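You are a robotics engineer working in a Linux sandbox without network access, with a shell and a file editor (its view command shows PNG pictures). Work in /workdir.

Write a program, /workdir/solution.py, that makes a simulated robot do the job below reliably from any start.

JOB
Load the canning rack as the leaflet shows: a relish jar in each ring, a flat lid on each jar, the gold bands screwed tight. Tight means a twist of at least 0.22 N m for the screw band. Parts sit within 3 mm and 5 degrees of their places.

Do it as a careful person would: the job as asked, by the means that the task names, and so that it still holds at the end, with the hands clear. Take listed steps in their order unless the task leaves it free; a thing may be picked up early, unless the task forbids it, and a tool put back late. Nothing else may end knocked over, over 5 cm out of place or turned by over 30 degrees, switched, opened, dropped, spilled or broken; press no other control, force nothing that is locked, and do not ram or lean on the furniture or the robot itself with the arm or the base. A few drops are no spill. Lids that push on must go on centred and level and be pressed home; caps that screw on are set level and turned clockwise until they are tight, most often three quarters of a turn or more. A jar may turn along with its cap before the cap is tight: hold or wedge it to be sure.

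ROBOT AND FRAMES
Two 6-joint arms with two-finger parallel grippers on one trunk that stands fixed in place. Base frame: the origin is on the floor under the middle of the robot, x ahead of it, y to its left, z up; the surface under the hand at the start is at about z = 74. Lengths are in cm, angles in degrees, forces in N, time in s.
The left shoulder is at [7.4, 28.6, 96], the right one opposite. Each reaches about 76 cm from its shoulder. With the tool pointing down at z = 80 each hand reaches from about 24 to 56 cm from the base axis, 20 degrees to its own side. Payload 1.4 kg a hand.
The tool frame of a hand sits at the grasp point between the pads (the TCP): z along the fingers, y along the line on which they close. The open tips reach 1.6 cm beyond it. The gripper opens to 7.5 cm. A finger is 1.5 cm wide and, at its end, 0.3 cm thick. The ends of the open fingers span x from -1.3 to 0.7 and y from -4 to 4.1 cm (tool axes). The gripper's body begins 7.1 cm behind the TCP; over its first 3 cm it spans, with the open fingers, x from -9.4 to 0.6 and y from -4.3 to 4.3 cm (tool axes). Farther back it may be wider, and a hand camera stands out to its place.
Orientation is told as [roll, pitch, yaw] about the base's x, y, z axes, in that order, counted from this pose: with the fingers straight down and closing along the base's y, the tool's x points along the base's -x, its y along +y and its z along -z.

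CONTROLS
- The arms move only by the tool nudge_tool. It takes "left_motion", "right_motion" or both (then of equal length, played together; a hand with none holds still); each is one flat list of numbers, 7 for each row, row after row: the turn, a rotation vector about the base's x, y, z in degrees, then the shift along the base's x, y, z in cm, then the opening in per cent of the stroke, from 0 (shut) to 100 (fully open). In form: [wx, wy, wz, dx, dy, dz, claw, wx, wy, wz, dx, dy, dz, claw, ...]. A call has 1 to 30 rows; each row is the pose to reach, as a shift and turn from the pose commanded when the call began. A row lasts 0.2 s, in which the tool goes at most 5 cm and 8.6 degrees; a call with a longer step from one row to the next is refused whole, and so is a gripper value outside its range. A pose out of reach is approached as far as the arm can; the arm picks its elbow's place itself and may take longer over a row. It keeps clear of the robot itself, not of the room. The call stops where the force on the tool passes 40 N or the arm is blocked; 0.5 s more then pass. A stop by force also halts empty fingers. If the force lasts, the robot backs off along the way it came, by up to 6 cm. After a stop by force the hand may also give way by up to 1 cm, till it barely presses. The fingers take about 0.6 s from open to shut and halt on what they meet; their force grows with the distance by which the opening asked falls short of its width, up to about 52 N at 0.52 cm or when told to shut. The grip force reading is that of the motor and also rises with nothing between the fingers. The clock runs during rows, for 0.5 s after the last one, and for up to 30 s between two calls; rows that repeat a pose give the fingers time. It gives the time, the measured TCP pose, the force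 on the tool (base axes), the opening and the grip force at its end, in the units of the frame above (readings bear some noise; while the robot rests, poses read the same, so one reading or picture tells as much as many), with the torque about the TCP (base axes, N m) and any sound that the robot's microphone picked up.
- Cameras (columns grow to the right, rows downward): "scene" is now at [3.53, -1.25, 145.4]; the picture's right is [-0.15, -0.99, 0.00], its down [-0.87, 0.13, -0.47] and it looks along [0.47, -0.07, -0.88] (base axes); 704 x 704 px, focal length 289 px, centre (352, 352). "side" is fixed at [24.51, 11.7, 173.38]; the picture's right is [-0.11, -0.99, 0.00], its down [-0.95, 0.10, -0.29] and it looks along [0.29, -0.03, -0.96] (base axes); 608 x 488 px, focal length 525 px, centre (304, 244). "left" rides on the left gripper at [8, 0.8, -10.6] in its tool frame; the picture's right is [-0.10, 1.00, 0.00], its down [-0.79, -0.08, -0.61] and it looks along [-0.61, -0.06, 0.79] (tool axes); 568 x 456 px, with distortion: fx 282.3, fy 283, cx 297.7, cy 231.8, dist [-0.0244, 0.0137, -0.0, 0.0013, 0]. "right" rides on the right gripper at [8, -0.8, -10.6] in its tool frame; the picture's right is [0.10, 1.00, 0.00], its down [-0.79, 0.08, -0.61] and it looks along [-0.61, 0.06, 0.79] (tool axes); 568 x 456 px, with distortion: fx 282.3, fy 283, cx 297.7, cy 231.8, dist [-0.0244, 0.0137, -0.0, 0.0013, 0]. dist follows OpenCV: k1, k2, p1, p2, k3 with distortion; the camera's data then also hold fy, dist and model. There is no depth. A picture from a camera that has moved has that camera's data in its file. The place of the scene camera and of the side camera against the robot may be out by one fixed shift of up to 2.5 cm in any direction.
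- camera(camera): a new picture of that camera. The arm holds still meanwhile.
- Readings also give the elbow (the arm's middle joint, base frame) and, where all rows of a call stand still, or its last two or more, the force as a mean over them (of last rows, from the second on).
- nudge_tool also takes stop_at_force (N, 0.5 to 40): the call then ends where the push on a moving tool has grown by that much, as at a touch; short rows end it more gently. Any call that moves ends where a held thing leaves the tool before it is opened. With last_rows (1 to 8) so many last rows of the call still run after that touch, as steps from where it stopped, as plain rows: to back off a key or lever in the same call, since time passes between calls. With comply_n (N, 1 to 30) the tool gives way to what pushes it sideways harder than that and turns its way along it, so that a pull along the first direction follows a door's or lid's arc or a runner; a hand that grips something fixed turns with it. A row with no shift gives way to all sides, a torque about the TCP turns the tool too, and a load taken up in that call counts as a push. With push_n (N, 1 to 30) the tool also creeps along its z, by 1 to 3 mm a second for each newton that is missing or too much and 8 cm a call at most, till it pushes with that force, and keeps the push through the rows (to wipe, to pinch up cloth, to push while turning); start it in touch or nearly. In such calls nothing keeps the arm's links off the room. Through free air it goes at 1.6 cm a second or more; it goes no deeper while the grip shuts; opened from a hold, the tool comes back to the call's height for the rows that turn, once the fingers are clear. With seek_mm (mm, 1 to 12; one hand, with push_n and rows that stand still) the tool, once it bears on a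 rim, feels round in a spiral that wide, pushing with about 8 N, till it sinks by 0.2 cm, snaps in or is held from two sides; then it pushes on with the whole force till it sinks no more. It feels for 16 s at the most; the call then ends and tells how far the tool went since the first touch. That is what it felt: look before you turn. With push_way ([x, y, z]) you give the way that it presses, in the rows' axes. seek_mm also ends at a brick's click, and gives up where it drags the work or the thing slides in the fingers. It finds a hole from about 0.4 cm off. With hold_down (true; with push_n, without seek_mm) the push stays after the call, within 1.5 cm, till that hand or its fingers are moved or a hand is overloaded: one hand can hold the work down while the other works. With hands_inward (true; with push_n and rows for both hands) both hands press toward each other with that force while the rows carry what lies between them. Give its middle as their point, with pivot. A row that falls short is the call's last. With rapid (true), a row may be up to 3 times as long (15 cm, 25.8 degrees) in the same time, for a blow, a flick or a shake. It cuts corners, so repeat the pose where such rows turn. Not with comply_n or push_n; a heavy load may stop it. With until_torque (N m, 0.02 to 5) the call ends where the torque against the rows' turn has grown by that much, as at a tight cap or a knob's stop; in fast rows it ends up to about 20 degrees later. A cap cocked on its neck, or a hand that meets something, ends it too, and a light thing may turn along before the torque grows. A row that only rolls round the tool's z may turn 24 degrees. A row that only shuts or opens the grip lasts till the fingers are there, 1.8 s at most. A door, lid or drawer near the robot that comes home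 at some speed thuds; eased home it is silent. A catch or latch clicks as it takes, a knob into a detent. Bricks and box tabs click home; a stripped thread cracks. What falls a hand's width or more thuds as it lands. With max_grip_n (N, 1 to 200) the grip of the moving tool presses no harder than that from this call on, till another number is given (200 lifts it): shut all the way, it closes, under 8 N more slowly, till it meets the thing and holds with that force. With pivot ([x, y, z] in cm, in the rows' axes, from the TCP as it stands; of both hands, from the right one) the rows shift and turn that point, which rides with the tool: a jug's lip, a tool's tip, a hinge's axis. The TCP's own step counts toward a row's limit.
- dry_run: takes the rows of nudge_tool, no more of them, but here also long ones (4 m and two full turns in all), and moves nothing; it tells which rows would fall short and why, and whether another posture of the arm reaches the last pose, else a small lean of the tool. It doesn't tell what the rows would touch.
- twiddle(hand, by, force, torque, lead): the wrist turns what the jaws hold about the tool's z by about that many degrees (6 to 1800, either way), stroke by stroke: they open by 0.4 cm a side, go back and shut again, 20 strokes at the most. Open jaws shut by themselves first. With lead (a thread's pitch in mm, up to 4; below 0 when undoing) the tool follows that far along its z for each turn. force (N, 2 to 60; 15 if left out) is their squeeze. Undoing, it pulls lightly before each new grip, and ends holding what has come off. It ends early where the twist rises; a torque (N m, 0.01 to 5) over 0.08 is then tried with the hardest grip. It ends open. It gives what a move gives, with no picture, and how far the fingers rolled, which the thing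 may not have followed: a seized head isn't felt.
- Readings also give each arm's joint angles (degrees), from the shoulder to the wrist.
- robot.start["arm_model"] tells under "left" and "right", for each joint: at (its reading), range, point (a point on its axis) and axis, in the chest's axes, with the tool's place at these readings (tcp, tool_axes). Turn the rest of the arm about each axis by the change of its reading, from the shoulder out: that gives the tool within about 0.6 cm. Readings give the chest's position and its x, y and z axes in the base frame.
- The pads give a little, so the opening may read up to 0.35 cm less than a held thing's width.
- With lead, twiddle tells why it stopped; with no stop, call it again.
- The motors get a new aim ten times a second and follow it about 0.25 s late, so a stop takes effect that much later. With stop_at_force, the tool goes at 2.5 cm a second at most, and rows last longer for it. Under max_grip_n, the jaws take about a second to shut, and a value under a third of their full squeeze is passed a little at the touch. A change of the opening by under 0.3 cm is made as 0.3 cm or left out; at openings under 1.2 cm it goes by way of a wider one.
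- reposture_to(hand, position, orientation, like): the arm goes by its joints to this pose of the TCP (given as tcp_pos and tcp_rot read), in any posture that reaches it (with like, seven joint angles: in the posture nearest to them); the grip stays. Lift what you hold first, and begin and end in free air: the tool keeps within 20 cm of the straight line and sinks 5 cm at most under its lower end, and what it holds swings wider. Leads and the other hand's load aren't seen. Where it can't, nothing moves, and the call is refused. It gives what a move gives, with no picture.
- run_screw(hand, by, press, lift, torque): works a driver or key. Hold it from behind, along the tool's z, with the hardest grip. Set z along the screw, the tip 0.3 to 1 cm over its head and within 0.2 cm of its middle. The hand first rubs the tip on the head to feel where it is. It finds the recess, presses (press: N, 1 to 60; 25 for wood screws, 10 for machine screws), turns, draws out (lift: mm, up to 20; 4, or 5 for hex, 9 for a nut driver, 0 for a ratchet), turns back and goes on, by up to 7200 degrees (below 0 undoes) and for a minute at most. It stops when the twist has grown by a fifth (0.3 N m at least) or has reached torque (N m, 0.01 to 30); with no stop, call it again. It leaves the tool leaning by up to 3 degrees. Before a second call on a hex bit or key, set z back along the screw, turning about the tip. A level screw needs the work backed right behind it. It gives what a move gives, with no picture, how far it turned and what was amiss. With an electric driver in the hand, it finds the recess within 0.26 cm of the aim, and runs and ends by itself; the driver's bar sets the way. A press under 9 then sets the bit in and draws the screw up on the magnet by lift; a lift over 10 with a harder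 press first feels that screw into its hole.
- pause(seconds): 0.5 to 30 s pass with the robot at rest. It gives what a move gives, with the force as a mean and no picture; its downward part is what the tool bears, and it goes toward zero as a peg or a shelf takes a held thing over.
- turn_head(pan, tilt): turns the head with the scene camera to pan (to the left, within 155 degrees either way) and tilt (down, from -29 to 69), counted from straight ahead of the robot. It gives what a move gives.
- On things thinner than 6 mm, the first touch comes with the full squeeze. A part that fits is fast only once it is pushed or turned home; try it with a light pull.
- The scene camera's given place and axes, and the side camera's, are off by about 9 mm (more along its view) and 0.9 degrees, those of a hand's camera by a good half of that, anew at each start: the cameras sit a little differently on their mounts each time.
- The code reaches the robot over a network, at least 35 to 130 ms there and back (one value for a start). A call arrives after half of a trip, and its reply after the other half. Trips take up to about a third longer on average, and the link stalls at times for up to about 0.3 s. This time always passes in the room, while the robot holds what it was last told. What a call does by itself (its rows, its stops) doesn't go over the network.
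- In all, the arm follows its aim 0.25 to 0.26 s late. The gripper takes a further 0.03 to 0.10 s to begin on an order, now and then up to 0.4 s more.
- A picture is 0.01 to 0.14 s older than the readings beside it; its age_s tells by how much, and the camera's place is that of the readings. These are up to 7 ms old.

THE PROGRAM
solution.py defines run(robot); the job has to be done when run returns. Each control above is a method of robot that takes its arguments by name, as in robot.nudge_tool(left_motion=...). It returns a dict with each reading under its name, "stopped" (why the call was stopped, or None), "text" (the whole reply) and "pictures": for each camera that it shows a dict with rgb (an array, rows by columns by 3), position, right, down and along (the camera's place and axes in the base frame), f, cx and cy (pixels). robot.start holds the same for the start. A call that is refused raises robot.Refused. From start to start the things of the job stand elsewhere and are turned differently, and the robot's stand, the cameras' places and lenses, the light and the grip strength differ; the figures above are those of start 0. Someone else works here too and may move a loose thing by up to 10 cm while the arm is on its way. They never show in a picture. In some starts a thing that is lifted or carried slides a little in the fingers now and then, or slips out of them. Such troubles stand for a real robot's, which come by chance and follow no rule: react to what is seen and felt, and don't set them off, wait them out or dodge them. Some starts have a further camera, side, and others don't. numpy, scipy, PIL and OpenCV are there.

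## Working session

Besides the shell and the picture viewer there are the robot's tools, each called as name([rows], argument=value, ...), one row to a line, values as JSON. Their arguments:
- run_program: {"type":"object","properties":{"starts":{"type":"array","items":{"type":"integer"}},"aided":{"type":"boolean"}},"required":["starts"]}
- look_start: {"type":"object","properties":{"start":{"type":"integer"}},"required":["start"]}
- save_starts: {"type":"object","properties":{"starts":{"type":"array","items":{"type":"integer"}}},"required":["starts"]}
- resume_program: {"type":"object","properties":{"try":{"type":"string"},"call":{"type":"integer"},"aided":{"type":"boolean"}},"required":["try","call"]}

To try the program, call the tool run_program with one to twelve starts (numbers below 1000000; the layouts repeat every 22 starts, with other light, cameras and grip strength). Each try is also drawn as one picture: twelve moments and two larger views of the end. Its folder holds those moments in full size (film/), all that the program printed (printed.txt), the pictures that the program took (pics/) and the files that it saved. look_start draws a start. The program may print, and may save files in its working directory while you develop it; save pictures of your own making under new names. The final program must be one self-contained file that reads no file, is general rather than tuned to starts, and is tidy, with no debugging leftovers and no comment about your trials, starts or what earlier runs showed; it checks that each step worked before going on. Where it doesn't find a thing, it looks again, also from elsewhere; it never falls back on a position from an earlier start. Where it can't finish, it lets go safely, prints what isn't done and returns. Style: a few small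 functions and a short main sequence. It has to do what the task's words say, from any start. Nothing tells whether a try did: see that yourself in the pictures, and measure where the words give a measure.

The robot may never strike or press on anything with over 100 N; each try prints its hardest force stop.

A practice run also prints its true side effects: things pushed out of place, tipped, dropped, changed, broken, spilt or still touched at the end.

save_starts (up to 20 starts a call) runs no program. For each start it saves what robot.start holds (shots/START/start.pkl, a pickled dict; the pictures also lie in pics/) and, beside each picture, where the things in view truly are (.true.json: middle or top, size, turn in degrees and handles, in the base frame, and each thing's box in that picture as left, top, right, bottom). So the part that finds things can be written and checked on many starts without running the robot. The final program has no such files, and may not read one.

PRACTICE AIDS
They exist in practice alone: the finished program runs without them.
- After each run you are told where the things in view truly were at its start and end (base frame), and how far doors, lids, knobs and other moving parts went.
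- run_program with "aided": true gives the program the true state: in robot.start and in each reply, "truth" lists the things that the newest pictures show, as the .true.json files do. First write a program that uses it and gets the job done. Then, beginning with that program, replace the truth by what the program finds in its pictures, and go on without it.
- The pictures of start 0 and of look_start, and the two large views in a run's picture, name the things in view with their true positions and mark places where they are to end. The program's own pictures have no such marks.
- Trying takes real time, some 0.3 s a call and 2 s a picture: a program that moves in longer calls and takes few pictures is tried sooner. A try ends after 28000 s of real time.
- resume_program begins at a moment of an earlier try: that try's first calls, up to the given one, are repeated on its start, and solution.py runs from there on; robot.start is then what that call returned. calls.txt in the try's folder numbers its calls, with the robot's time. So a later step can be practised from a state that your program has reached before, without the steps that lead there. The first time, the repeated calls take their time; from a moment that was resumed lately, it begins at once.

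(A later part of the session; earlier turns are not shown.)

View /workdir/view/a.png

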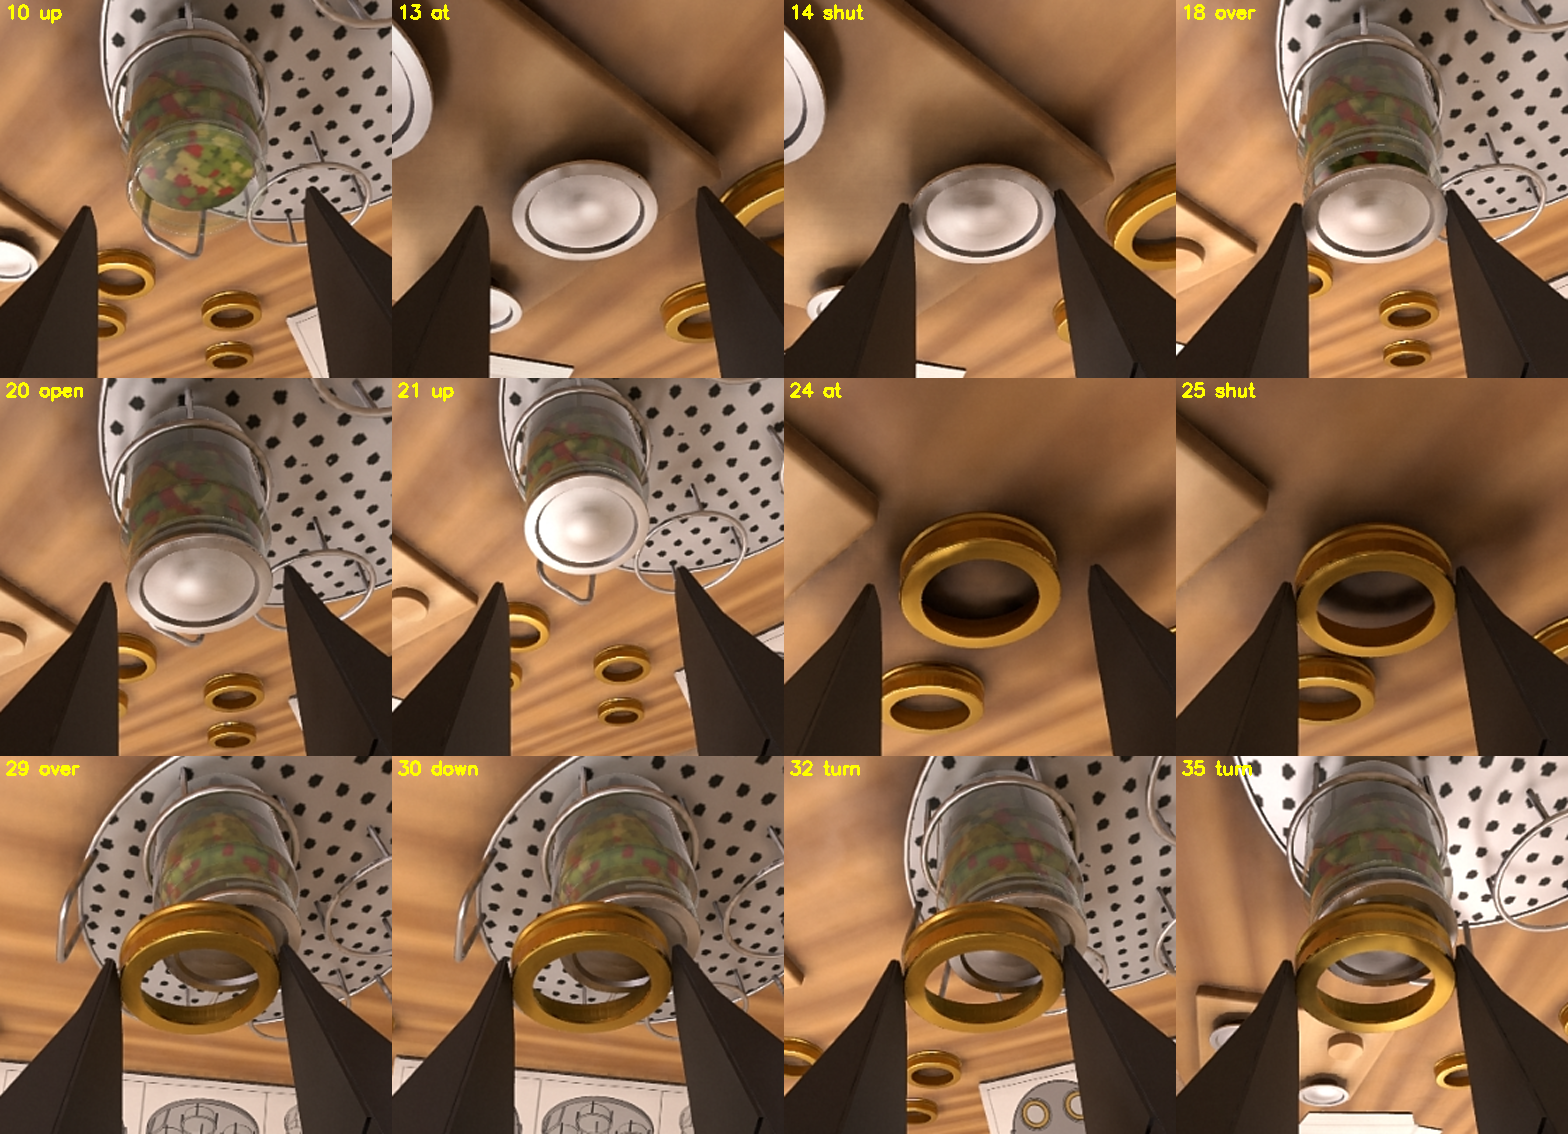

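```bash
cd /workdir; ls; wc -l src/* dev/*; cat src/a_core.py
```

```text
dev
out.txt
pics
runs
shots
solution.py
src
start0
view
     291 src/a_core.py
    5195 dev/cal.pkl
      28 dev/cal.py
   10113 dev/cams1.pkl
      37 dev/dbg.py
      14 dev/e1.py
      26 dev/e2.py
      22 dev/e3.py
      16 dev/e4.py
      42 dev/e5.py
      17 dev/kin0.py
      15 dev/lay.py
      56 dev/lib0.py
      12 dev/mont.py
      14 dev/show.py
      17 dev/t1.py
      41 dev/t2.py
       7 dev/t3.py
      18 dev/t4.py
     103 dev/vis0.py
   16084 total
import copy

import cv2
import numpy as np
from scipy.optimize import least_squares
from scipy.spatial import cKDTree
from scipy.spatial.transform import Rotation

TABLE = 74.0
PLATE = TABLE + 0.3
DOT_PITCH = 1.4
UP = np.array([0.0, 0.0, 1.0])
DOWN = np.diag([-1.0, 1.0, -1.0])
SIDE = {"left": 1, "right": -1}
MOUNT = {"left": ([8.0, 0.79, -10.68], [-28.46, -31.38, 91.76]),
         "right": ([8.0, -0.79, -10.68], [-30.58, -27.72, 81.09])}
APEX = np.array([0.55, 3.9, 1.55])
ERROR_SCALE = np.array([1.5, 2.5, 2.5, 2.5, 2.5, 2.5, 3, 3, 3, 0.8, 0.8, 0.6, 0.6, 0.6, 0.6, 0.6, 0.6])


def rot(vector):
    return Rotation.from_rotvec(vector, degrees=True).as_matrix()


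def rotvec(matrix):
    return Rotation.from_matrix(matrix).as_rotvec(degrees=True)


def spin(angle):
    return rot(np.multiply.outer(angle, UP))


def aim(heading, pitch):
    """Tool axes with the jaws closing level and the fingers leaning by pitch toward heading."""
    return spin(heading) @ rot([0, -pitch, 0]) @ DOWN


def wrap(angle, period=360):
    return (angle + period / 2) % period - period / 2


def forward(side, joints, error=np.zeros(17)):
    """Tool poses for rows of joint angles; error holds joint offsets, sag, base lean and base shift."""
    a = np.atleast_2d(joints)
    lean = np.radians(np.cumsum(a[:, 1:4], axis=1) - [0, 13.76, 0])
    levers = np.cumsum((np.sin(lean) * [0.46, 0.44, 0.42])[:, ::-1], axis=1)[:, ::-1]
    a = a + error[:6] + np.pad((levers - [0.7, 0.5, 0.1]) * error[6:9], ((0, 0), (1, 2)))
    axes = rot([error[9], error[10], 0])
    point = np.array([6, 30 * side, 96]) + error[11:14]
    x, y, z = np.eye(3)
    links = ((z, 0, [2, 0, 0]), (y, 0, [0, 0, 26.4]), (y, 90, [24.5, 0, 6]), (y, 90, [0, 0, -7.4]),
             (x, 0, [0, 0, 0]), (z, 0, [-4.4, 0, -16.63]))
    for angle, (axis, zero, link) in zip(a.T, links):
        axes = axes @ rot(np.outer(angle - zero, axis))
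        point = point + axes @ link
    return point, axes @ DOWN


def inverse(side, point, axes):
    """Joint angles for tool poses, and how far (cm) the arm is from being fully stretched."""
    wrist = point + axes @ [-4.4, 0, -16.63] - [6, 30 * side, 96]
    swing = np.degrees(np.arctan2(wrist[..., 1], wrist[..., 0]))
    lean, tip, roll = Rotation.from_matrix(spin(-swing) @ axes @ DOWN).as_euler("YXZ").T
    x = np.hypot(wrist[..., 0], wrist[..., 1]) - 2 + 7.4 * np.sin(lean)
    z = wrist[..., 2] + 7.4 * np.cos(lean)
    bend = np.arccos(np.clip((x * x + z * z - 26.4 ** 2 - 25.224 ** 2) / (2 * 26.4 * 25.224), -1, 1))
    shoulder = np.degrees(np.arctan2(x, z) - np.arctan2(25.224 * np.sin(bend), 26.4 + 25.224 * np.cos(bend)))
    elbow = np.degrees(bend) + 13.76
    joints = [swing, shoulder, elbow, np.degrees(lean) + 180 - shoulder - elbow, np.degrees(tip), np.degrees(roll)]
    return np.stack(joints, axis=-1), 51.624 - np.hypot(x, z)


class View:
    """A picture and the pose of its camera."""

    def __init__(self, picture):
        self.rgb = picture["rgb"].astype(np.float32)
        self.point = np.array(picture["position"], float)
        self.axes = Rotation.from_matrix(np.array([picture[k] for k in ("right", "down", "along")]).T).as_matrix()
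        self.lens = np.array([[picture["f"], 0, picture["cx"]], [0, picture.get("fy", picture["f"]), picture["cy"]],
                              [0, 0, 1.0]])
        self.dist = np.array(picture.get("dist", np.zeros(5)), float)

    def project(self, points):
        local = (points - self.point) @ self.axes
        xy = local[..., :2] / np.maximum(local[..., 2:], 1e-3)
        r2 = np.minimum((xy ** 2).sum(-1, keepdims=True), 4)
        k1, k2, _, p2, _ = self.dist
        xy = xy * (1 + k1 * r2 + k2 * r2 ** 2 + 2 * p2 * xy[..., :1]) + r2 * [p2, 0]
        return xy * np.diag(self.lens)[:2] + self.lens[:2, 2]

    def rays(self, pixels):
        xy = cv2.undistortPoints(np.reshape(pixels, (-1, 1, 2)).astype(float), self.lens, self.dist)[:, 0]
        return np.c_[xy, np.ones(len(xy))] @ self.axes.T

    def on_level(self, pixels, z):
        rays = self.rays(pixels)
        return self.point + rays * (z - self.point[2]) / np.minimum(rays[:, 2:], -1e-3)

    def sample(self, image, points):
        """Image values where the points appear; NaN outside the picture."""
        uv = np.clip(self.project(points), -9, 9999).astype(np.float32).reshape(-1, points.shape[-2], 2)
        values = cv2.remap(image, uv[..., 0], uv[..., 1], cv2.INTER_LINEAR, borderValue=(np.nan,) * 3)
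        return values.reshape(points.shape[:-1] + image.shape[2:])


def circle(count):
    angle = np.linspace(0, 2 * np.pi, count, endpoint=False)
    return np.c_[np.cos(angle), np.sin(angle), np.zeros(count)]


def largest_blob(mask):
    _, labels, stats, _ = cv2.connectedComponentsWithStats(mask.astype(np.uint8))
    return np.nonzero(labels == 1 + np.argmax(stats[1:, 4]))


def finger_apexes(red):
    """Pixels of the two open fingertips, dark against a bright background."""
    red = cv2.GaussianBlur(red, (0, 0), 0.7)
    apexes = []
    for left, lean in ((170, 0.35), (320, -0.45)):
        area = red[150:300, left:left + 120]
        level = 0.65 * np.percentile(area[-30:], 20) + 0.35 * np.median(area[:50])
        v, u = largest_blob(cv2.morphologyEx((area < level).astype(np.uint8), cv2.MORPH_OPEN, np.ones((3, 3))))
        top = np.argmin(v - lean * u)
        u, v = u[top] + left, v[top] + 150
        zoom = cv2.resize(red[v - 8:v + 9, u - 8:u + 9], None, fx=8, fy=8, interpolation=cv2.INTER_CUBIC)
        b, a = largest_blob(zoom < np.percentile(zoom, [8, 60]).mean())
        end = b - lean * a < (b - lean * a).min() + 16
        apexes.append([u - 8.5 + (a[end].mean() + 0.5) / 8, v - 8.5 + (b[end].mean() + 0.5) / 8])
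    return np.array(apexes)


def dark_dots(view):
    grey = cv2.GaussianBlur(view.rgb.mean(2), (0, 0), 0.6)
    paper = cv2.morphologyEx(grey, cv2.MORPH_CLOSE, cv2.getStructuringElement(cv2.MORPH_ELLIPSE, (17, 17)))
    _, _, stats, centres = cv2.connectedComponentsWithStats((grey < 0.55 * paper).astype(np.uint8))
    width, height, area = stats[:, 2:].T
    round_ = (area > 0.45 * width * height) & (np.maximum(width, height) < 2.8 * np.minimum(width, height))
    return centres[(area >= 4) & (area < 260) & round_]


def index_dots(flat):
    """Whole lattice indices of the plate's dots, grown outward from a regular patch."""
    gaps, near = cKDTree(flat).query(flat, 5)
    pitch = np.median(gaps[:, 1:3])
    steps = (flat[near[:, 1:]] - flat[:, None]) @ [1, 1j]
    regular = abs(abs(steps) / pitch - 1) < 0.15
    turn = np.angle((steps[regular] ** 4).sum()) / 4
    seeds = flat[regular.all(1)]
    if not len(seeds) or not 0.7 < pitch / DOT_PITCH < 1.4:
        return None
    seed = seeds[np.argmin(np.linalg.norm(seeds - seeds.mean(0), axis=1))]
    index = (flat - seed) @ spin(np.degrees(turn))[:2, :2] / pitch
    for radius, slack in ((2.3, 0.25), (3.5, 0.25), (5, 0.2), (7, 0.2), (10, 0.15), (20, 0.13), (20, 0.13)):
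        whole = np.round(index)
        keep = (np.linalg.norm(index - whole, axis=1) < slack) & (np.linalg.norm(whole, axis=1) < radius)
        warp = cv2.findHomography(flat[keep], whole[keep])[0] if keep.sum() > 5 else None
        if warp is None:
            return None
        index = cv2.perspectiveTransform(flat[None], warp)[0]
    return whole, keep, seed, np.degrees(turn)


def fit_camera(view, points, pixels):
    point, axes = view.point, view.axes

    def misses(change):
        view.point, view.axes = point + change[:3], rot(change[3:]) @ axes
        return (view.project(points) - pixels).ravel()

    return np.median(abs(misses(least_squares(misses, np.zeros(6), loss="soft_l1", f_scale=0.5).x)))


def sight_rack(view, centre, yaw):
    """The camera's pose in the frame of the rack, from the dots and the rim of its plate, or None."""
    pixels = dark_dots(view)
    flat = view.on_level(pixels, PLATE)[:, :2]
    near = np.linalg.norm(flat - centre[:2], axis=1) < 16
    lattice = index_dots(flat[near]) if near.sum() > 25 else None
    if lattice is None or lattice[1].sum() < 25:
        return None
    whole, keep, seed, turn = lattice
    frame = spin(yaw + wrap(turn - yaw, 90))
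    dots = np.c_[whole[keep] * DOT_PITCH, np.zeros(keep.sum())] @ spin(turn).T @ frame
    local = copy.copy(view)
    local.point, local.axes = (view.point - [*seed, PLATE]) @ frame, frame.T @ view.axes
    fit_camera(local, dots, pixels[near][keep])
    red, blue = view.rgb[..., 0], view.rgb[..., 2]
    warmth = np.where(red > 60, (red - blue) / (red + blue + 20), np.nan)
    middles = (np.mgrid[-7:8, -7:8, 0:1].reshape(3, -1).T + np.round(dots.mean(0) / DOT_PITCH)) * DOT_PITCH
    inner, outer = (local.sample(warmth, middles[:, None] + circle(90) * radius) for radius in (10.5, 11.3))
    stray = (np.linalg.norm(dots - middles[:, None], axis=2) > 11).sum(1)
    middle = middles[np.argmax(np.nansum(np.clip(outer - inner, -0.2, 0.2), axis=1) - 0.2 * stray)]
    local.point = local.point - middle
    inside = np.linalg.norm(dots - middle, axis=1) < 10
    if inside.sum() < 20 or fit_camera(local, (dots - middle)[inside], pixels[near][keep][inside]) > 0.6:
        return None
    return local.point, local.axes


class Arm:
    """One arm, addressed in true poses: its readings are corrected by a model fitted to its camera's views."""

    def __init__(self, robot, name):
        self.robot, self.name, self.side = robot, name, SIDE[name]
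        self.error = np.zeros(17)
        self.mount = np.array(MOUNT[name][0])
        self.claw = 100
        self.take(robot.start)
        self.sent = self.read
        self.goal = self.pose

    def take(self, reply):
        self.reply = reply
        axes = Rotation.from_euler("xyz", reply[self.name + "_tcp_rot"], degrees=True).as_matrix() @ DOWN
        self.read = np.array(reply[self.name + "_tcp_pos"]), axes
        self.width = reply[self.name + "_grip_width"]
        self.force = np.array(reply[self.name + "_wrist_force"])
        self.moment = np.array(reply[self.name + "_moment"])

    @property
    def pose(self):
        return self.to_true(*self.read)

    def to_true(self, point, axes):
        joints, _ = inverse(self.side, point, axes)
        (plain,), (plain_axes,) = forward(self.side, joints)
        (true,), (true_axes,) = forward(self.side, joints, self.error)
        return true + point - plain, true_axes @ plain_axes.T @ axes

    def to_read(self, point, axes):
        read, read_axes = point, axes
        for _ in range(4):
            true, true_axes = self.to_true(read, read_axes)
            read, read_axes = read + point - true, axes @ true_axes.T @ read_axes
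        return read, read_axes

    def look(self):
        view = View(self.robot.camera(camera=self.name)["pictures"][self.name])
        axes = view.axes @ rot(MOUNT[self.name][1]).T
        view.read = view.point - axes @ MOUNT[self.name][0], axes
        return self.locate(view)

    def locate(self, view):
        view.tool = point, axes = self.to_true(*view.read)
        view.point = point + axes @ self.mount
        view.axes = axes @ rot(self.error[14:]) @ rot(MOUNT[self.name][1])
        return view

    def find_mount(self, views):
        """Places the camera on the hand from where the open fingertips appear."""
        view = views[0]
        rays = view.rays(finger_apexes(np.max([v.rgb[..., 0] for v in views], axis=0))) @ view.tool[1]
        rays /= np.linalg.norm(rays[:, ::2], axis=1, keepdims=True)
        self.mount = APEX * [1, 0, 1] - rays.mean(0) * 2 * APEX[1] / (rays[1, 1] - rays[0, 1])

    def send(self, poses, **options):
        """Plays read poses as rows; returns whether they all ran."""
        point, axes = self.sent
        rows = [[*rotvec(a @ axes.T), *(p - point), self.claw] for p, a in poses]
        self.take(self.robot.nudge_tool(**{self.name + "_motion": np.ravel(rows).tolist()}, **options))
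        done = not self.reply["stopped"] and "out of reach" not in self.reply["text"]
        self.sent = poses[-1] if done else self.read
        return done

    def move(self, point=None, axes=None, claw=None, speed=12, rate=35, rest=0, **options):
        """A straight, eased move at about speed cm/s and rate degrees/s."""
        start, start_axes = self.goal
        self.goal = point, axes = start if point is None else np.array(point), start_axes if axes is None else axes
        self.claw = self.claw if claw is None else claw
        target, target_axes = self.to_read(point, axes)
        start, start_axes = self.sent
        turn = rotvec(target_axes @ start_axes.T)
        count = int(max(np.linalg.norm(target - start) / speed, np.linalg.norm(turn) / rate) / 0.2 * 1.2) + 1
        shares = np.interp(np.arange(1, count + 1) / count, [0, 0.2, 0.8, 1], [0, 0.14, 0.86, 1])
        poses = [(start + s * (target - start), rot(s * turn) @ start_axes) for s in [*shares] + [1] * rest]
        for first in range(0, len(poses), 30):
            if not self.send(poses[first:first + 30], **options):
                self.goal = self.pose
                return False
        return True

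    def settle(self, within=0.06, tries=4):
        """Takes out what friction and load leave between the goal and the readings."""
        target, target_axes = self.to_read(*self.goal)
        for _ in range(tries):
            miss, turn = target - self.read[0], rotvec(target_axes @ self.read[1].T)
            if np.linalg.norm(miss) < within and np.linalg.norm(turn) < 10 * within:
                break
            self.send([(self.sent[0] + miss * 0.8, rot(turn * 0.8) @ self.sent[1])] * 2)
```

```bash
cd /workdir; cat dev/dbg.py; cat dev/e5.py; cat dev/show.py; cat dev/lay.py; ls runs
```

```text
import pickle, traceback
np.set_printoptions(precision=2,suppress=True,linewidth=200)
_f=open('out.txt','w');LOG=[]
def log(*a): print(*a,file=_f,flush=True)
def state(a,tag=''):
    p,R=a.pose;g,G=a.goal
    log(f"{tag} t={a.reply['time_s']} {a.name[0]} p{p} e{p-g} r{rotvec(R@G.T).round(1)} f{a.force} m{a.moment} w{a.width}",a.reply['stopped'] or '',*[l for l in a.reply['text'].split('\n') if not l.startswith(('left_','right_','time_s','chest','head')) and 'joints allow' not in l])
def keep(view,tag,**kw):
    LOG.append(dict(tag=tag,view=view,**kw))
def dump():
    traceback.print_exc(file=_f)
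    for l in LOG:
        if 'view' in l and not isinstance(l['view'],dict):
            l['view']=dict(l['view'].__dict__);l['view']['rgb']=l['view']['rgb'].astype(np.uint8)
    pickle.dump(LOG,open('log.pkl','wb'))
def things(r,name): return [t for t in r['truth'] if t['name']==name]
def nearest(r,name,p):
    T=things(r,name)
    return min(T,key=lambda t:np.linalg.norm(np.array(t['centre'])-p)) if T else None
def calibrate_fixed(arm,obs,c,yaw):
    J=np.array([inverse(arm.side,*v.read)[0] for v,_ in obs]);P=np.array([o[0] for _,o in obs]);A=np.array([o[1] for _,o in obs])
    def f(x):
        e=x*ERROR_SCALE;p,R=forward(arm.side,J,e)
        pc=p+R@arm.mount;Rc=R@rot(e[14:])@rot(MOUNT[arm.name][1])
        F=Rc@A.transpose(0,2,1);o=pc-np.einsum('nij,nj->ni',F,P)
        return np.r_[((o-c)/.08).ravel(),((rotvec(F)-[0,0,yaw])/.15).ravel(),x]
    r=least_squares(f,np.zeros(17));arm.error=r.x*ERROR_SCALE;arm.goal=arm.to_true(*arm.sent)
    log(arm.name,arm.error,'res',np.sqrt((r.fun[:-17]**2).mean()),arm.mount)
def aided_cal(arm,c,yaw):
    az=np.degrees(np.arctan2(c[1]-30*arm.side,c[0]-6));obs=[];vs=[]
    for dh,pitch,back,z in((0,10,5,94),(50,8,5,88),(-50,8,5,88),(0,28,10,88),(0,0,3,85)):
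        r=np.hypot(c[1]-30*arm.side,c[0]-6);p=c-spin(az+dh)@[back,0,0]-spin(az)@[max(0,r-46),0,0];p[2]=z
        arm.move(p,aim(az+dh,pitch),speed=18,rest=2);v=arm.look();vs.append(v)
        o=sight_rack(v,c,yaw)
        if o is not None:obs.append((v,o))
    for k in range(2):
        arm.find_mount([arm.locate(v) for v in vs]);calibrate_fixed(arm,obs,c,yaw)
def truth_of(a,name,p,tag=''):
    r=a.robot.camera(camera=a.name);t=nearest(r,name,p)
    v=View(r['pictures'][a.name]);axes=v.axes@rot(MOUNT[a.name][1]).T;v.read=v.point-axes@MOUNT[a.name][0],axes
    keep(a.locate(v),tag,truth=r['truth'])
    log('   ',tag,name,t['centre'],t['yaw'],t['tilt'],'| jar',*[(j['centre'],j['yaw'],j['tilt']) for j in [nearest(r,'relish jar',p)] if j and name!='relish jar'])
    return np.array(t['centre'])
def az_of(a,p): return np.degrees(np.arctan2(p[1]-30*a.side,p[0]-6))
def pick(a,name,p,pitch,dz,pad,grip,dh=0):
    p=np.array(p);R=aim(az_of(a,p)+dh,pitch);g=p+UP*dz-R@[0,0,pad]
    a.move([*a.goal[0][:2],90]);a.move([*g[:2],90],R,claw=100);a.move(g+UP*5,rest=1);truth_of(a,name,p,'hover')
    a.move(g+UP*2);a.settle();truth_of(a,name,p,'hover2');a.move(g,speed=4);a.settle();state(a,'at');truth_of(a,name,p,'at')
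    a.move(claw=0,rest=5,max_grip_n=grip);state(a,'shut');truth_of(a,name,p,'shut')
    a.move(g+UP*3,speed=5);truth_of(a,name,p+UP*3,'lift');a.move([*g[:2],90]);return g-p
def bring(a,name,target,rel,pitch,above,dh=0):
    R=aim(az_of(a,target)+dh,pitch);rel=R@a.goal[1].T@rel
    a.move([*(target+rel)[:2],90],R);a.move(target+rel+UP*(above+2),rest=1);truth_of(a,name,target+UP*(above+2),'over2')
    a.move(target+rel+UP*above,speed=4)
    for k in range(2):
        a.settle();c=truth_of(a,name,target+UP*above,'over');a.goal=(a.pose[0]+target+UP*above-c,R)
    a.settle();return R
def run(robot):
    try:
        a=Arm(robot,'left');b=Arm(robot,'right');b.move([26,-36,98],aim(0,5))
        t=things(robot.start,'canning rack')[0];c=np.array([*t['centre'][:2],PLATE]);yaw=wrap(t['yaw'],90)
        aided_cal(a,c,yaw)
        ring=c+spin(yaw)@[-4.78,-4.78,0]
        rel=pick(a,'relish jar',[32.6,30,77.9],15,2.2,.5,200)
        bring(a,'relish jar',ring+UP*3.9,rel,15,3.5)
        a.move(a.goal[0]-UP*3.8,speed=3,rest=2);state(a,'down');j=truth_of(a,'relish jar',ring,'down')
        a.move(claw=100,rest=3);j=truth_of(a,'relish jar',ring,'open');a.move(a.goal[0]+UP*4,speed=5);j=truth_of(a,'relish jar',ring,'up')
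        rel=pick(a,'flat lid',[34.1,-11.1,76.35],15,0,1.0,12)
        bring(a,'flat lid',j+UP*4.05,rel,15,.8)
        a.move(a.goal[0]-UP*.9,speed=2,rest=2);state(a,'down');truth_of(a,'flat lid',j,'down')
        a.move(claw=80,rest=3);truth_of(a,'flat lid',j,'open');a.move(a.goal[0]+UP*4,speed=5);truth_of(a,'flat lid',j,'up')
        rel=pick(a,'screw band',[43,-9,74.7],15,.3,.9,30,dh=0)
        bring(a,'screw band',j+UP*3.5,rel,15,1.5,dh=60)
        state(a,'ready');pickle.dump((a.error,a.mount,a.sent,a.goal,j),open('st.pkl','wb'))
        a.move(a.goal[0]-UP*1.8,speed=2,rest=2);state(a,'down');truth_of(a,'screw band',j,'down')
        for k in range(6):
            g,G=a.goal;Z=spin(-20)
            a.move(j+Z@(g-j),Z@G,rest=1,max_grip_n=200);state(a,'turn');truth_of(a,'screw band',j,'turn')
    finally: dump()
import sys,pickle,cv2,numpy as np
sys.path.insert(0,'/workdir/dev');from mont import mont
def show(run,idx,cols=4,crop=(170,60,450,330),k=1.4):
    L=[l for l in pickle.load(open(f'/workdir/runs/{run}/log.pkl','rb')) if 'view' in l]
    ims=[]
    for i in idx:
        l=L[i];im=l['view']['rgb'][...,::-1]
        if crop: im=im[crop[1]:crop[3],crop[0]:crop[2]]
        im=cv2.resize(im,None,fx=k,fy=k,interpolation=cv2.INTER_CUBIC if k>1 else cv2.INTER_AREA);cv2.putText(im,f"{i} {l['tag']}",(5,18),0,.6,(0,255,255),2);ims.append(im)
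    mont(ims,'/workdir/view/a.png',cols)
if __name__=='__main__':
    if len(sys.argv)==2: print([(i,l['tag']) for i,l in enumerate(l for l in pickle.load(open(f'/workdir/runs/{sys.argv[1]}/log.pkl','rb')) if 'view' in l)])
    elif sys.argv[2]=='full': show(sys.argv[1],[int(x) for x in sys.argv[3:]],3,None,.9)
    else: show(sys.argv[1],[int(x) for x in sys.argv[2:]])
import pickle, json, glob, numpy as np
def truth(s):
    T=[]
    for f in glob.glob(f'/workdir/shots/{s}/pics/*.true.json'):
        for t in json.load(open(f))['things']:
            if not any(u['name']==t['name'] and np.allclose(u['centre'],t['centre'],atol=.3) for u in T): T.append(t)
    return T
if __name__=='__main__':
  for s in range(24):
    st=pickle.load(open(f'/workdir/shots/{s}/start.pkl','rb'))
    T=truth(s)
    print('==',s,list(st['pictures']),st['left_tcp_pos'],st['right_tcp_pos'],st['head pan, tilt'], st['pictures']['scene']['position'])
    for n in sorted(set(t['name'] for t in T)):
        L=[t for t in T if t['name']==n]
        print('  ',n,L[0].get('size'),[t['centre'] for t in L],L[0].get('yaw'))
003_start3
004_start1
005_start1
006_start1
006_start12
006_start13
006_start9
007_start1
008_start1
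```

View /workdir/start0/pics/000_scene.png

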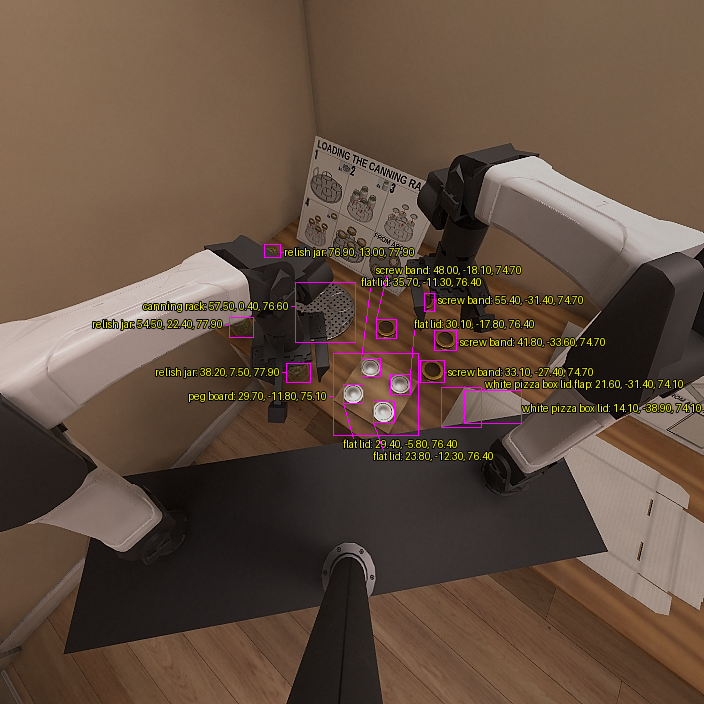

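```bash
cd /workdir; cat runs/008_start1/out.txt; cat runs/008_start1/calls.txt | tail -50; python dev/show.py 008_start1
```

```text
left [-0.64 -0.64  0.75 -3.56  1.68 -0.43  1.18 -1.03  1.9  -0.    0.02 -1.28 -0.18 -0.37 -0.05 -0.04  0.14] res 0.40222757228773376 [  7.81   0.12 -10.24]
left [-0.64 -0.64  0.75 -3.56  1.69 -0.4   1.21 -1.04  1.93 -0.    0.02 -1.28 -0.19 -0.37 -0.05 -0.04  0.16] res 0.4078819010145088 [  7.81   0.12 -10.23]
    hover relish jar [32.6, 30.0, 77.9] 137.0 0 | jar
    hover2 relish jar [32.6, 30.0, 77.9] 137.0 0 | jar
at t=34.0 l p[32.45 30.   80.53] e[-0.03  0.   -0.05] r[-0. -0.  0.] f[-2.6 -1.4  1. ] m[ 0.02 -0.06 -0.04] w7.49 
    at relish jar [32.6, 30.0, 77.9] 137.0 0 | jar
shut t=36.0 l p[32.4  29.91 80.5 ] e[-0.07 -0.09 -0.09] r[ 0.1  0.2 -0. ] f[-0.7  0.9  0.2] m[-0.05 -0.03 -0.01] w5.79 
    shut relish jar [32.6, 30.0, 77.9] 137.0 0 | jar
    lift relish jar [31.9, 30.0, 80.4] 137.0 1 | jar
    over2 relish jar [34.1, 7.6, 83.5] 99.0 1 | jar
    over relish jar [34.3, 7.3, 81.7] 98.0 0 | jar
    over relish jar [34.5, 7.0, 81.8] 98.0 1 | jar
down t=58.8 l p[34.26  6.92 81.33] e[-0.05  0.03  0.75] r[0.  0.2 0.3] f[0.3 0.3 4.5] m[-0.04  0.16 -0.02] w5.79 
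    down relish jar [34.4, 7.0, 78.7] 98.0 0 | jar
    open relish jar [34.4, 7.0, 78.7] 98.0 0 | jar
    up relish jar [34.4, 7.0, 78.7] 98.0 0 | jar
    hover flat lid [34.1, -11.1, 76.4] -101.0 0 | jar ([34.4, 7.0, 78.7], 98.0, 0)
    hover2 flat lid [34.1, -11.1, 76.4] -101.0 0 | jar ([34.4, 7.0, 78.7], 98.0, 0)
at t=75.7 l p[ 33.99 -10.93  77.35] e[ 0.04 -0.04  0.04] r[0.1 0.  0.1] f[-1.1  2.4  0. ] m[-0.01 -0.01 -0.03] w7.49 
    at flat lid [34.1, -11.1, 76.4] -101.0 0 | jar ([34.4, 7.0, 78.7], 98.0, 0)
shut t=77.8 l p[ 33.96 -10.82  77.2 ] e[ 0.01  0.07 -0.11] r[0.1 0.2 0.1] f[-3.5  5.6  0.5] m[-0.07 -0.03  0.03] w5.06 
    shut flat lid [34.2, -11.0, 76.4] -101.0 0 | jar ([34.4, 7.0, 78.7], 98.0, 0)
    lift flat lid [34.2, -10.9, 79.0] -101.0 1 | jar ([34.4, 7.0, 78.7], 98.0, 0)
    over2 flat lid [34.6, 6.8, 86.1] -84.0 1 | jar ([34.4, 7.0, 78.7], 98.0, 0)
    over flat lid [34.6, 6.9, 83.9] -84.0 0 | jar ([34.4, 7.0, 78.7], 98.0, 0)
    over flat lid [34.4, 7.0, 83.5] -84.0 0 | jar ([34.4, 7.0, 78.7], 98.0, 0)
down t=90.6 l p[34.1   7.16 83.69] e[ 0.1  -0.14  0.35] r[-0.1 -0.1  0. ] f[ 0.8 -0.3  2. ] m[0.02 0.01 0.03] w5.02 
    down flat lid [34.5, 6.9, 83.0] -84.0 1 | jar ([34.4, 7.0, 78.7], 98.0, 0)
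    open flat lid [34.3, 7.1, 82.6] -83.0 0 | jar ([34.4, 7.0, 78.7], 98.0, 0)
    up flat lid [34.3, 7.1, 82.6] -83.0 0 | jar ([34.4, 7.0, 78.7], 98.0, 0)
    hover screw band [43.0, -9.0, 74.7] -90.0 0 | jar ([34.4, 7.0, 78.7], 98.0, 0)
    hover2 screw band [43.0, -9.0, 74.7] -90.0 0 | jar ([34.4, 7.0, 78.7], 98.0, 0)
at t=110.6 l p[43.03 -8.96 76.1 ] e[ 0.19 -0.13  0.23] r[-0.3 -0.2 -0.1] f[ 2.3 -1.9 -0.2] m[ 0.04  0.   -0.02] w7.49 
    at screw band [43.0, -9.0, 74.7] -90.0 0 | jar ([34.4, 7.0, 78.7], 98.0, 0)
shut t=112.6 l p[42.97 -9.11 76.24] e[ 0.13 -0.28  0.37] r[-1.1 -1.1 -0.2] f[-4.6  4.8 -0.4] m[-0.02 -0.03  0.  ] w5.73 
    shut screw band [43.4, -9.3, 75.2] -90.0 1 | jar ([34.4, 7.0, 78.7], 98.0, 0)
    lift screw band [43.5, -9.4, 78.1] -90.0 2 | jar ([34.4, 7.0, 78.7], 98.0, 0)
    over2 screw band [34.8, 7.0, 86.3] -24.0 1 | jar ([33.6, 8.2, 78.7], 95.0, 0)
    over screw band [35.0, 7.4, 83.9] -24.0 1 | jar ([33.6, 8.2, 78.7], 95.0, 0)
    over screw band [34.5, 7.1, 83.5] -24.0 1 | jar ([33.6, 8.2, 78.7], 95.0, 0)
ready t=133.2 l p[33.49  6.51 84.75] e[ 0.03 -0.    0.04] r[ 0.  -0.   0.3] f[ 1.9 -2.3  0.1] m[0.01 0.03 0.02] w5.73 
down t=135.7 l p[33.55  6.43 84.42] e[ 0.08 -0.08  1.51] r[-0.5 -0.5 -0.2] f[ 1.1 -1.1  8. ] m[0.21 0.04 0.  ] w5.73 
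    down screw band [34.5, 6.9, 83.5] -24.0 1 | jar ([33.6, 8.2, 78.7], 95.0, 0)
turn t=137.5 l p[33.33  6.61 84.41] e[-0.02 -0.25  1.5 ] r[-0.4 -0.6 -0.2] f[ 2.6 -3.1  8.8] m[0.24 0.04 0.03] w5.7 
    turn screw band [34.3, 6.7, 83.5] -44.0 1 | jar ([33.8, 8.2, 78.7], 92.0, 0)
turn t=139.4 l p[33.07  7.11 84.38] e[-0.3  -0.12  1.48] r[ 0.2 -0.2  0.2] f[-1.3 -0.8 10. ] m[ 0.11 -0.12  0.11] w5.7 
    turn screw band [33.9, 6.8, 83.4] -64.0 0 | jar ([33.8, 8.2, 78.7], 90.0, 0)
turn t=141.2 l p[33.05  7.53 84.38] e[-0.46 -0.03  1.47] r[0.1 0.2 0.2] f[-1.4  0.3  9.7] m[ 0.05 -0.23  0.02] w5.7 
    turn screw band [33.8, 7.0, 83.5] -84.0 1 | jar ([33.8, 8.2, 78.7], 90.0, 0)
turn t=143.0 l p[33.3   7.8  84.38] e[-0.46 -0.03  1.47] r[0.1 0.1 0.8] f[-3.7  2.2  6.6] m[ 0.05 -0.2   0.04] w5.7 
    turn screw band [33.8, 7.1, 83.4] -103.0 0 | jar ([33.8, 8.2, 78.7], 90.0, 0)
turn t=144.8 l p[33.55  8.01 84.38] e[-0.53  0.    1.47] r[ 0.1 -0.1  0.5] f[-4.6  0.7  7.4] m[ 0.01 -0.14  0.04] w5.7 
    turn screw band [33.7, 7.1, 83.4] -123.0 1 | jar ([33.8, 8.2, 78.7], 90.0, 0)
turn t=146.7 l p[33.77  8.15 84.36] e[-0.68  0.1   1.46] r[0.6 0.1 0.5] f[-4.4  1.6  7.6] m[-0.01 -0.11  0.06] w5.7 
    turn screw band [33.6, 7.3, 83.4] -143.0 1 | jar ([33.8, 8.2, 78.7], 90.0, 0)
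NoneType: None
87 99.8 s nudge_tool
88 99.9 s camera
89 101.0 s nudge_tool
90 102.0 s nudge_tool
91 103.1 s nudge_tool
92 104.2 s nudge_tool
93 105.2 s nudge_tool
94 105.3 s camera
95 106.4 s nudge_tool
96 107.4 s nudge_tool
97 108.5 s nudge_tool
98 109.5 s nudge_tool
99 110.6 s nudge_tool
100 110.7 s camera
101 112.6 s nudge_tool
102 112.7 s camera
103 114.2 s nudge_tool
104 114.3 s camera
105 115.3 s nudge_tool
106 118.4 s nudge_tool
107 119.7 s nudge_tool
108 119.8 s camera
109 121.3 s nudge_tool
110 122.3 s nudge_tool
111 123.4 s nudge_tool
112 124.5 s nudge_tool
113 125.5 s nudge_tool
114 125.7 s camera
115 126.8 s nudge_tool
116 127.8 s nudge_tool
117 128.9 s nudge_tool
118 129.9 s nudge_tool
119 130.1 s camera
120 131.1 s nudge_tool
121 132.2 s nudge_tool
122 133.2 s nudge_tool
123 135.7 s nudge_tool
124 135.8 s camera
125 137.5 s nudge_tool
126 137.8 s camera
127 139.4 s nudge_tool
128 139.6 s camera
129 141.2 s nudge_tool
130 141.4 s camera
131 143.0 s nudge_tool
132 143.2 s camera
133 144.8 s nudge_tool
134 145.0 s camera
135 146.7 s nudge_tool
136 146.8 s camera
[(0, 'hover'), (1, 'hover2'), (2, 'at'), (3, 'shut'), (4, 'lift'), (5, 'over2'), (6, 'over'), (7, 'over'), (8, 'down'), (9, 'open'), (10, 'up'), (11, 'hover'), (12, 'hover2'), (13, 'at'), (14, 'shut'), (15, 'lift'), (16, 'over2'), (17, 'over'), (18, 'over'), (19, 'down'), (20, 'open'), (21, 'up'), (22, 'hover'), (23, 'hover2'), (24, 'at'), (25, 'shut'), (26, 'lift'), (27, 'over2'), (28, 'over'), (29, 'over'), (30, 'down'), (31, 'turn'), (32, 'turn'), (33, 'turn'), (34, 'turn'), (35, 'turn'), (36, 'turn')]
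```

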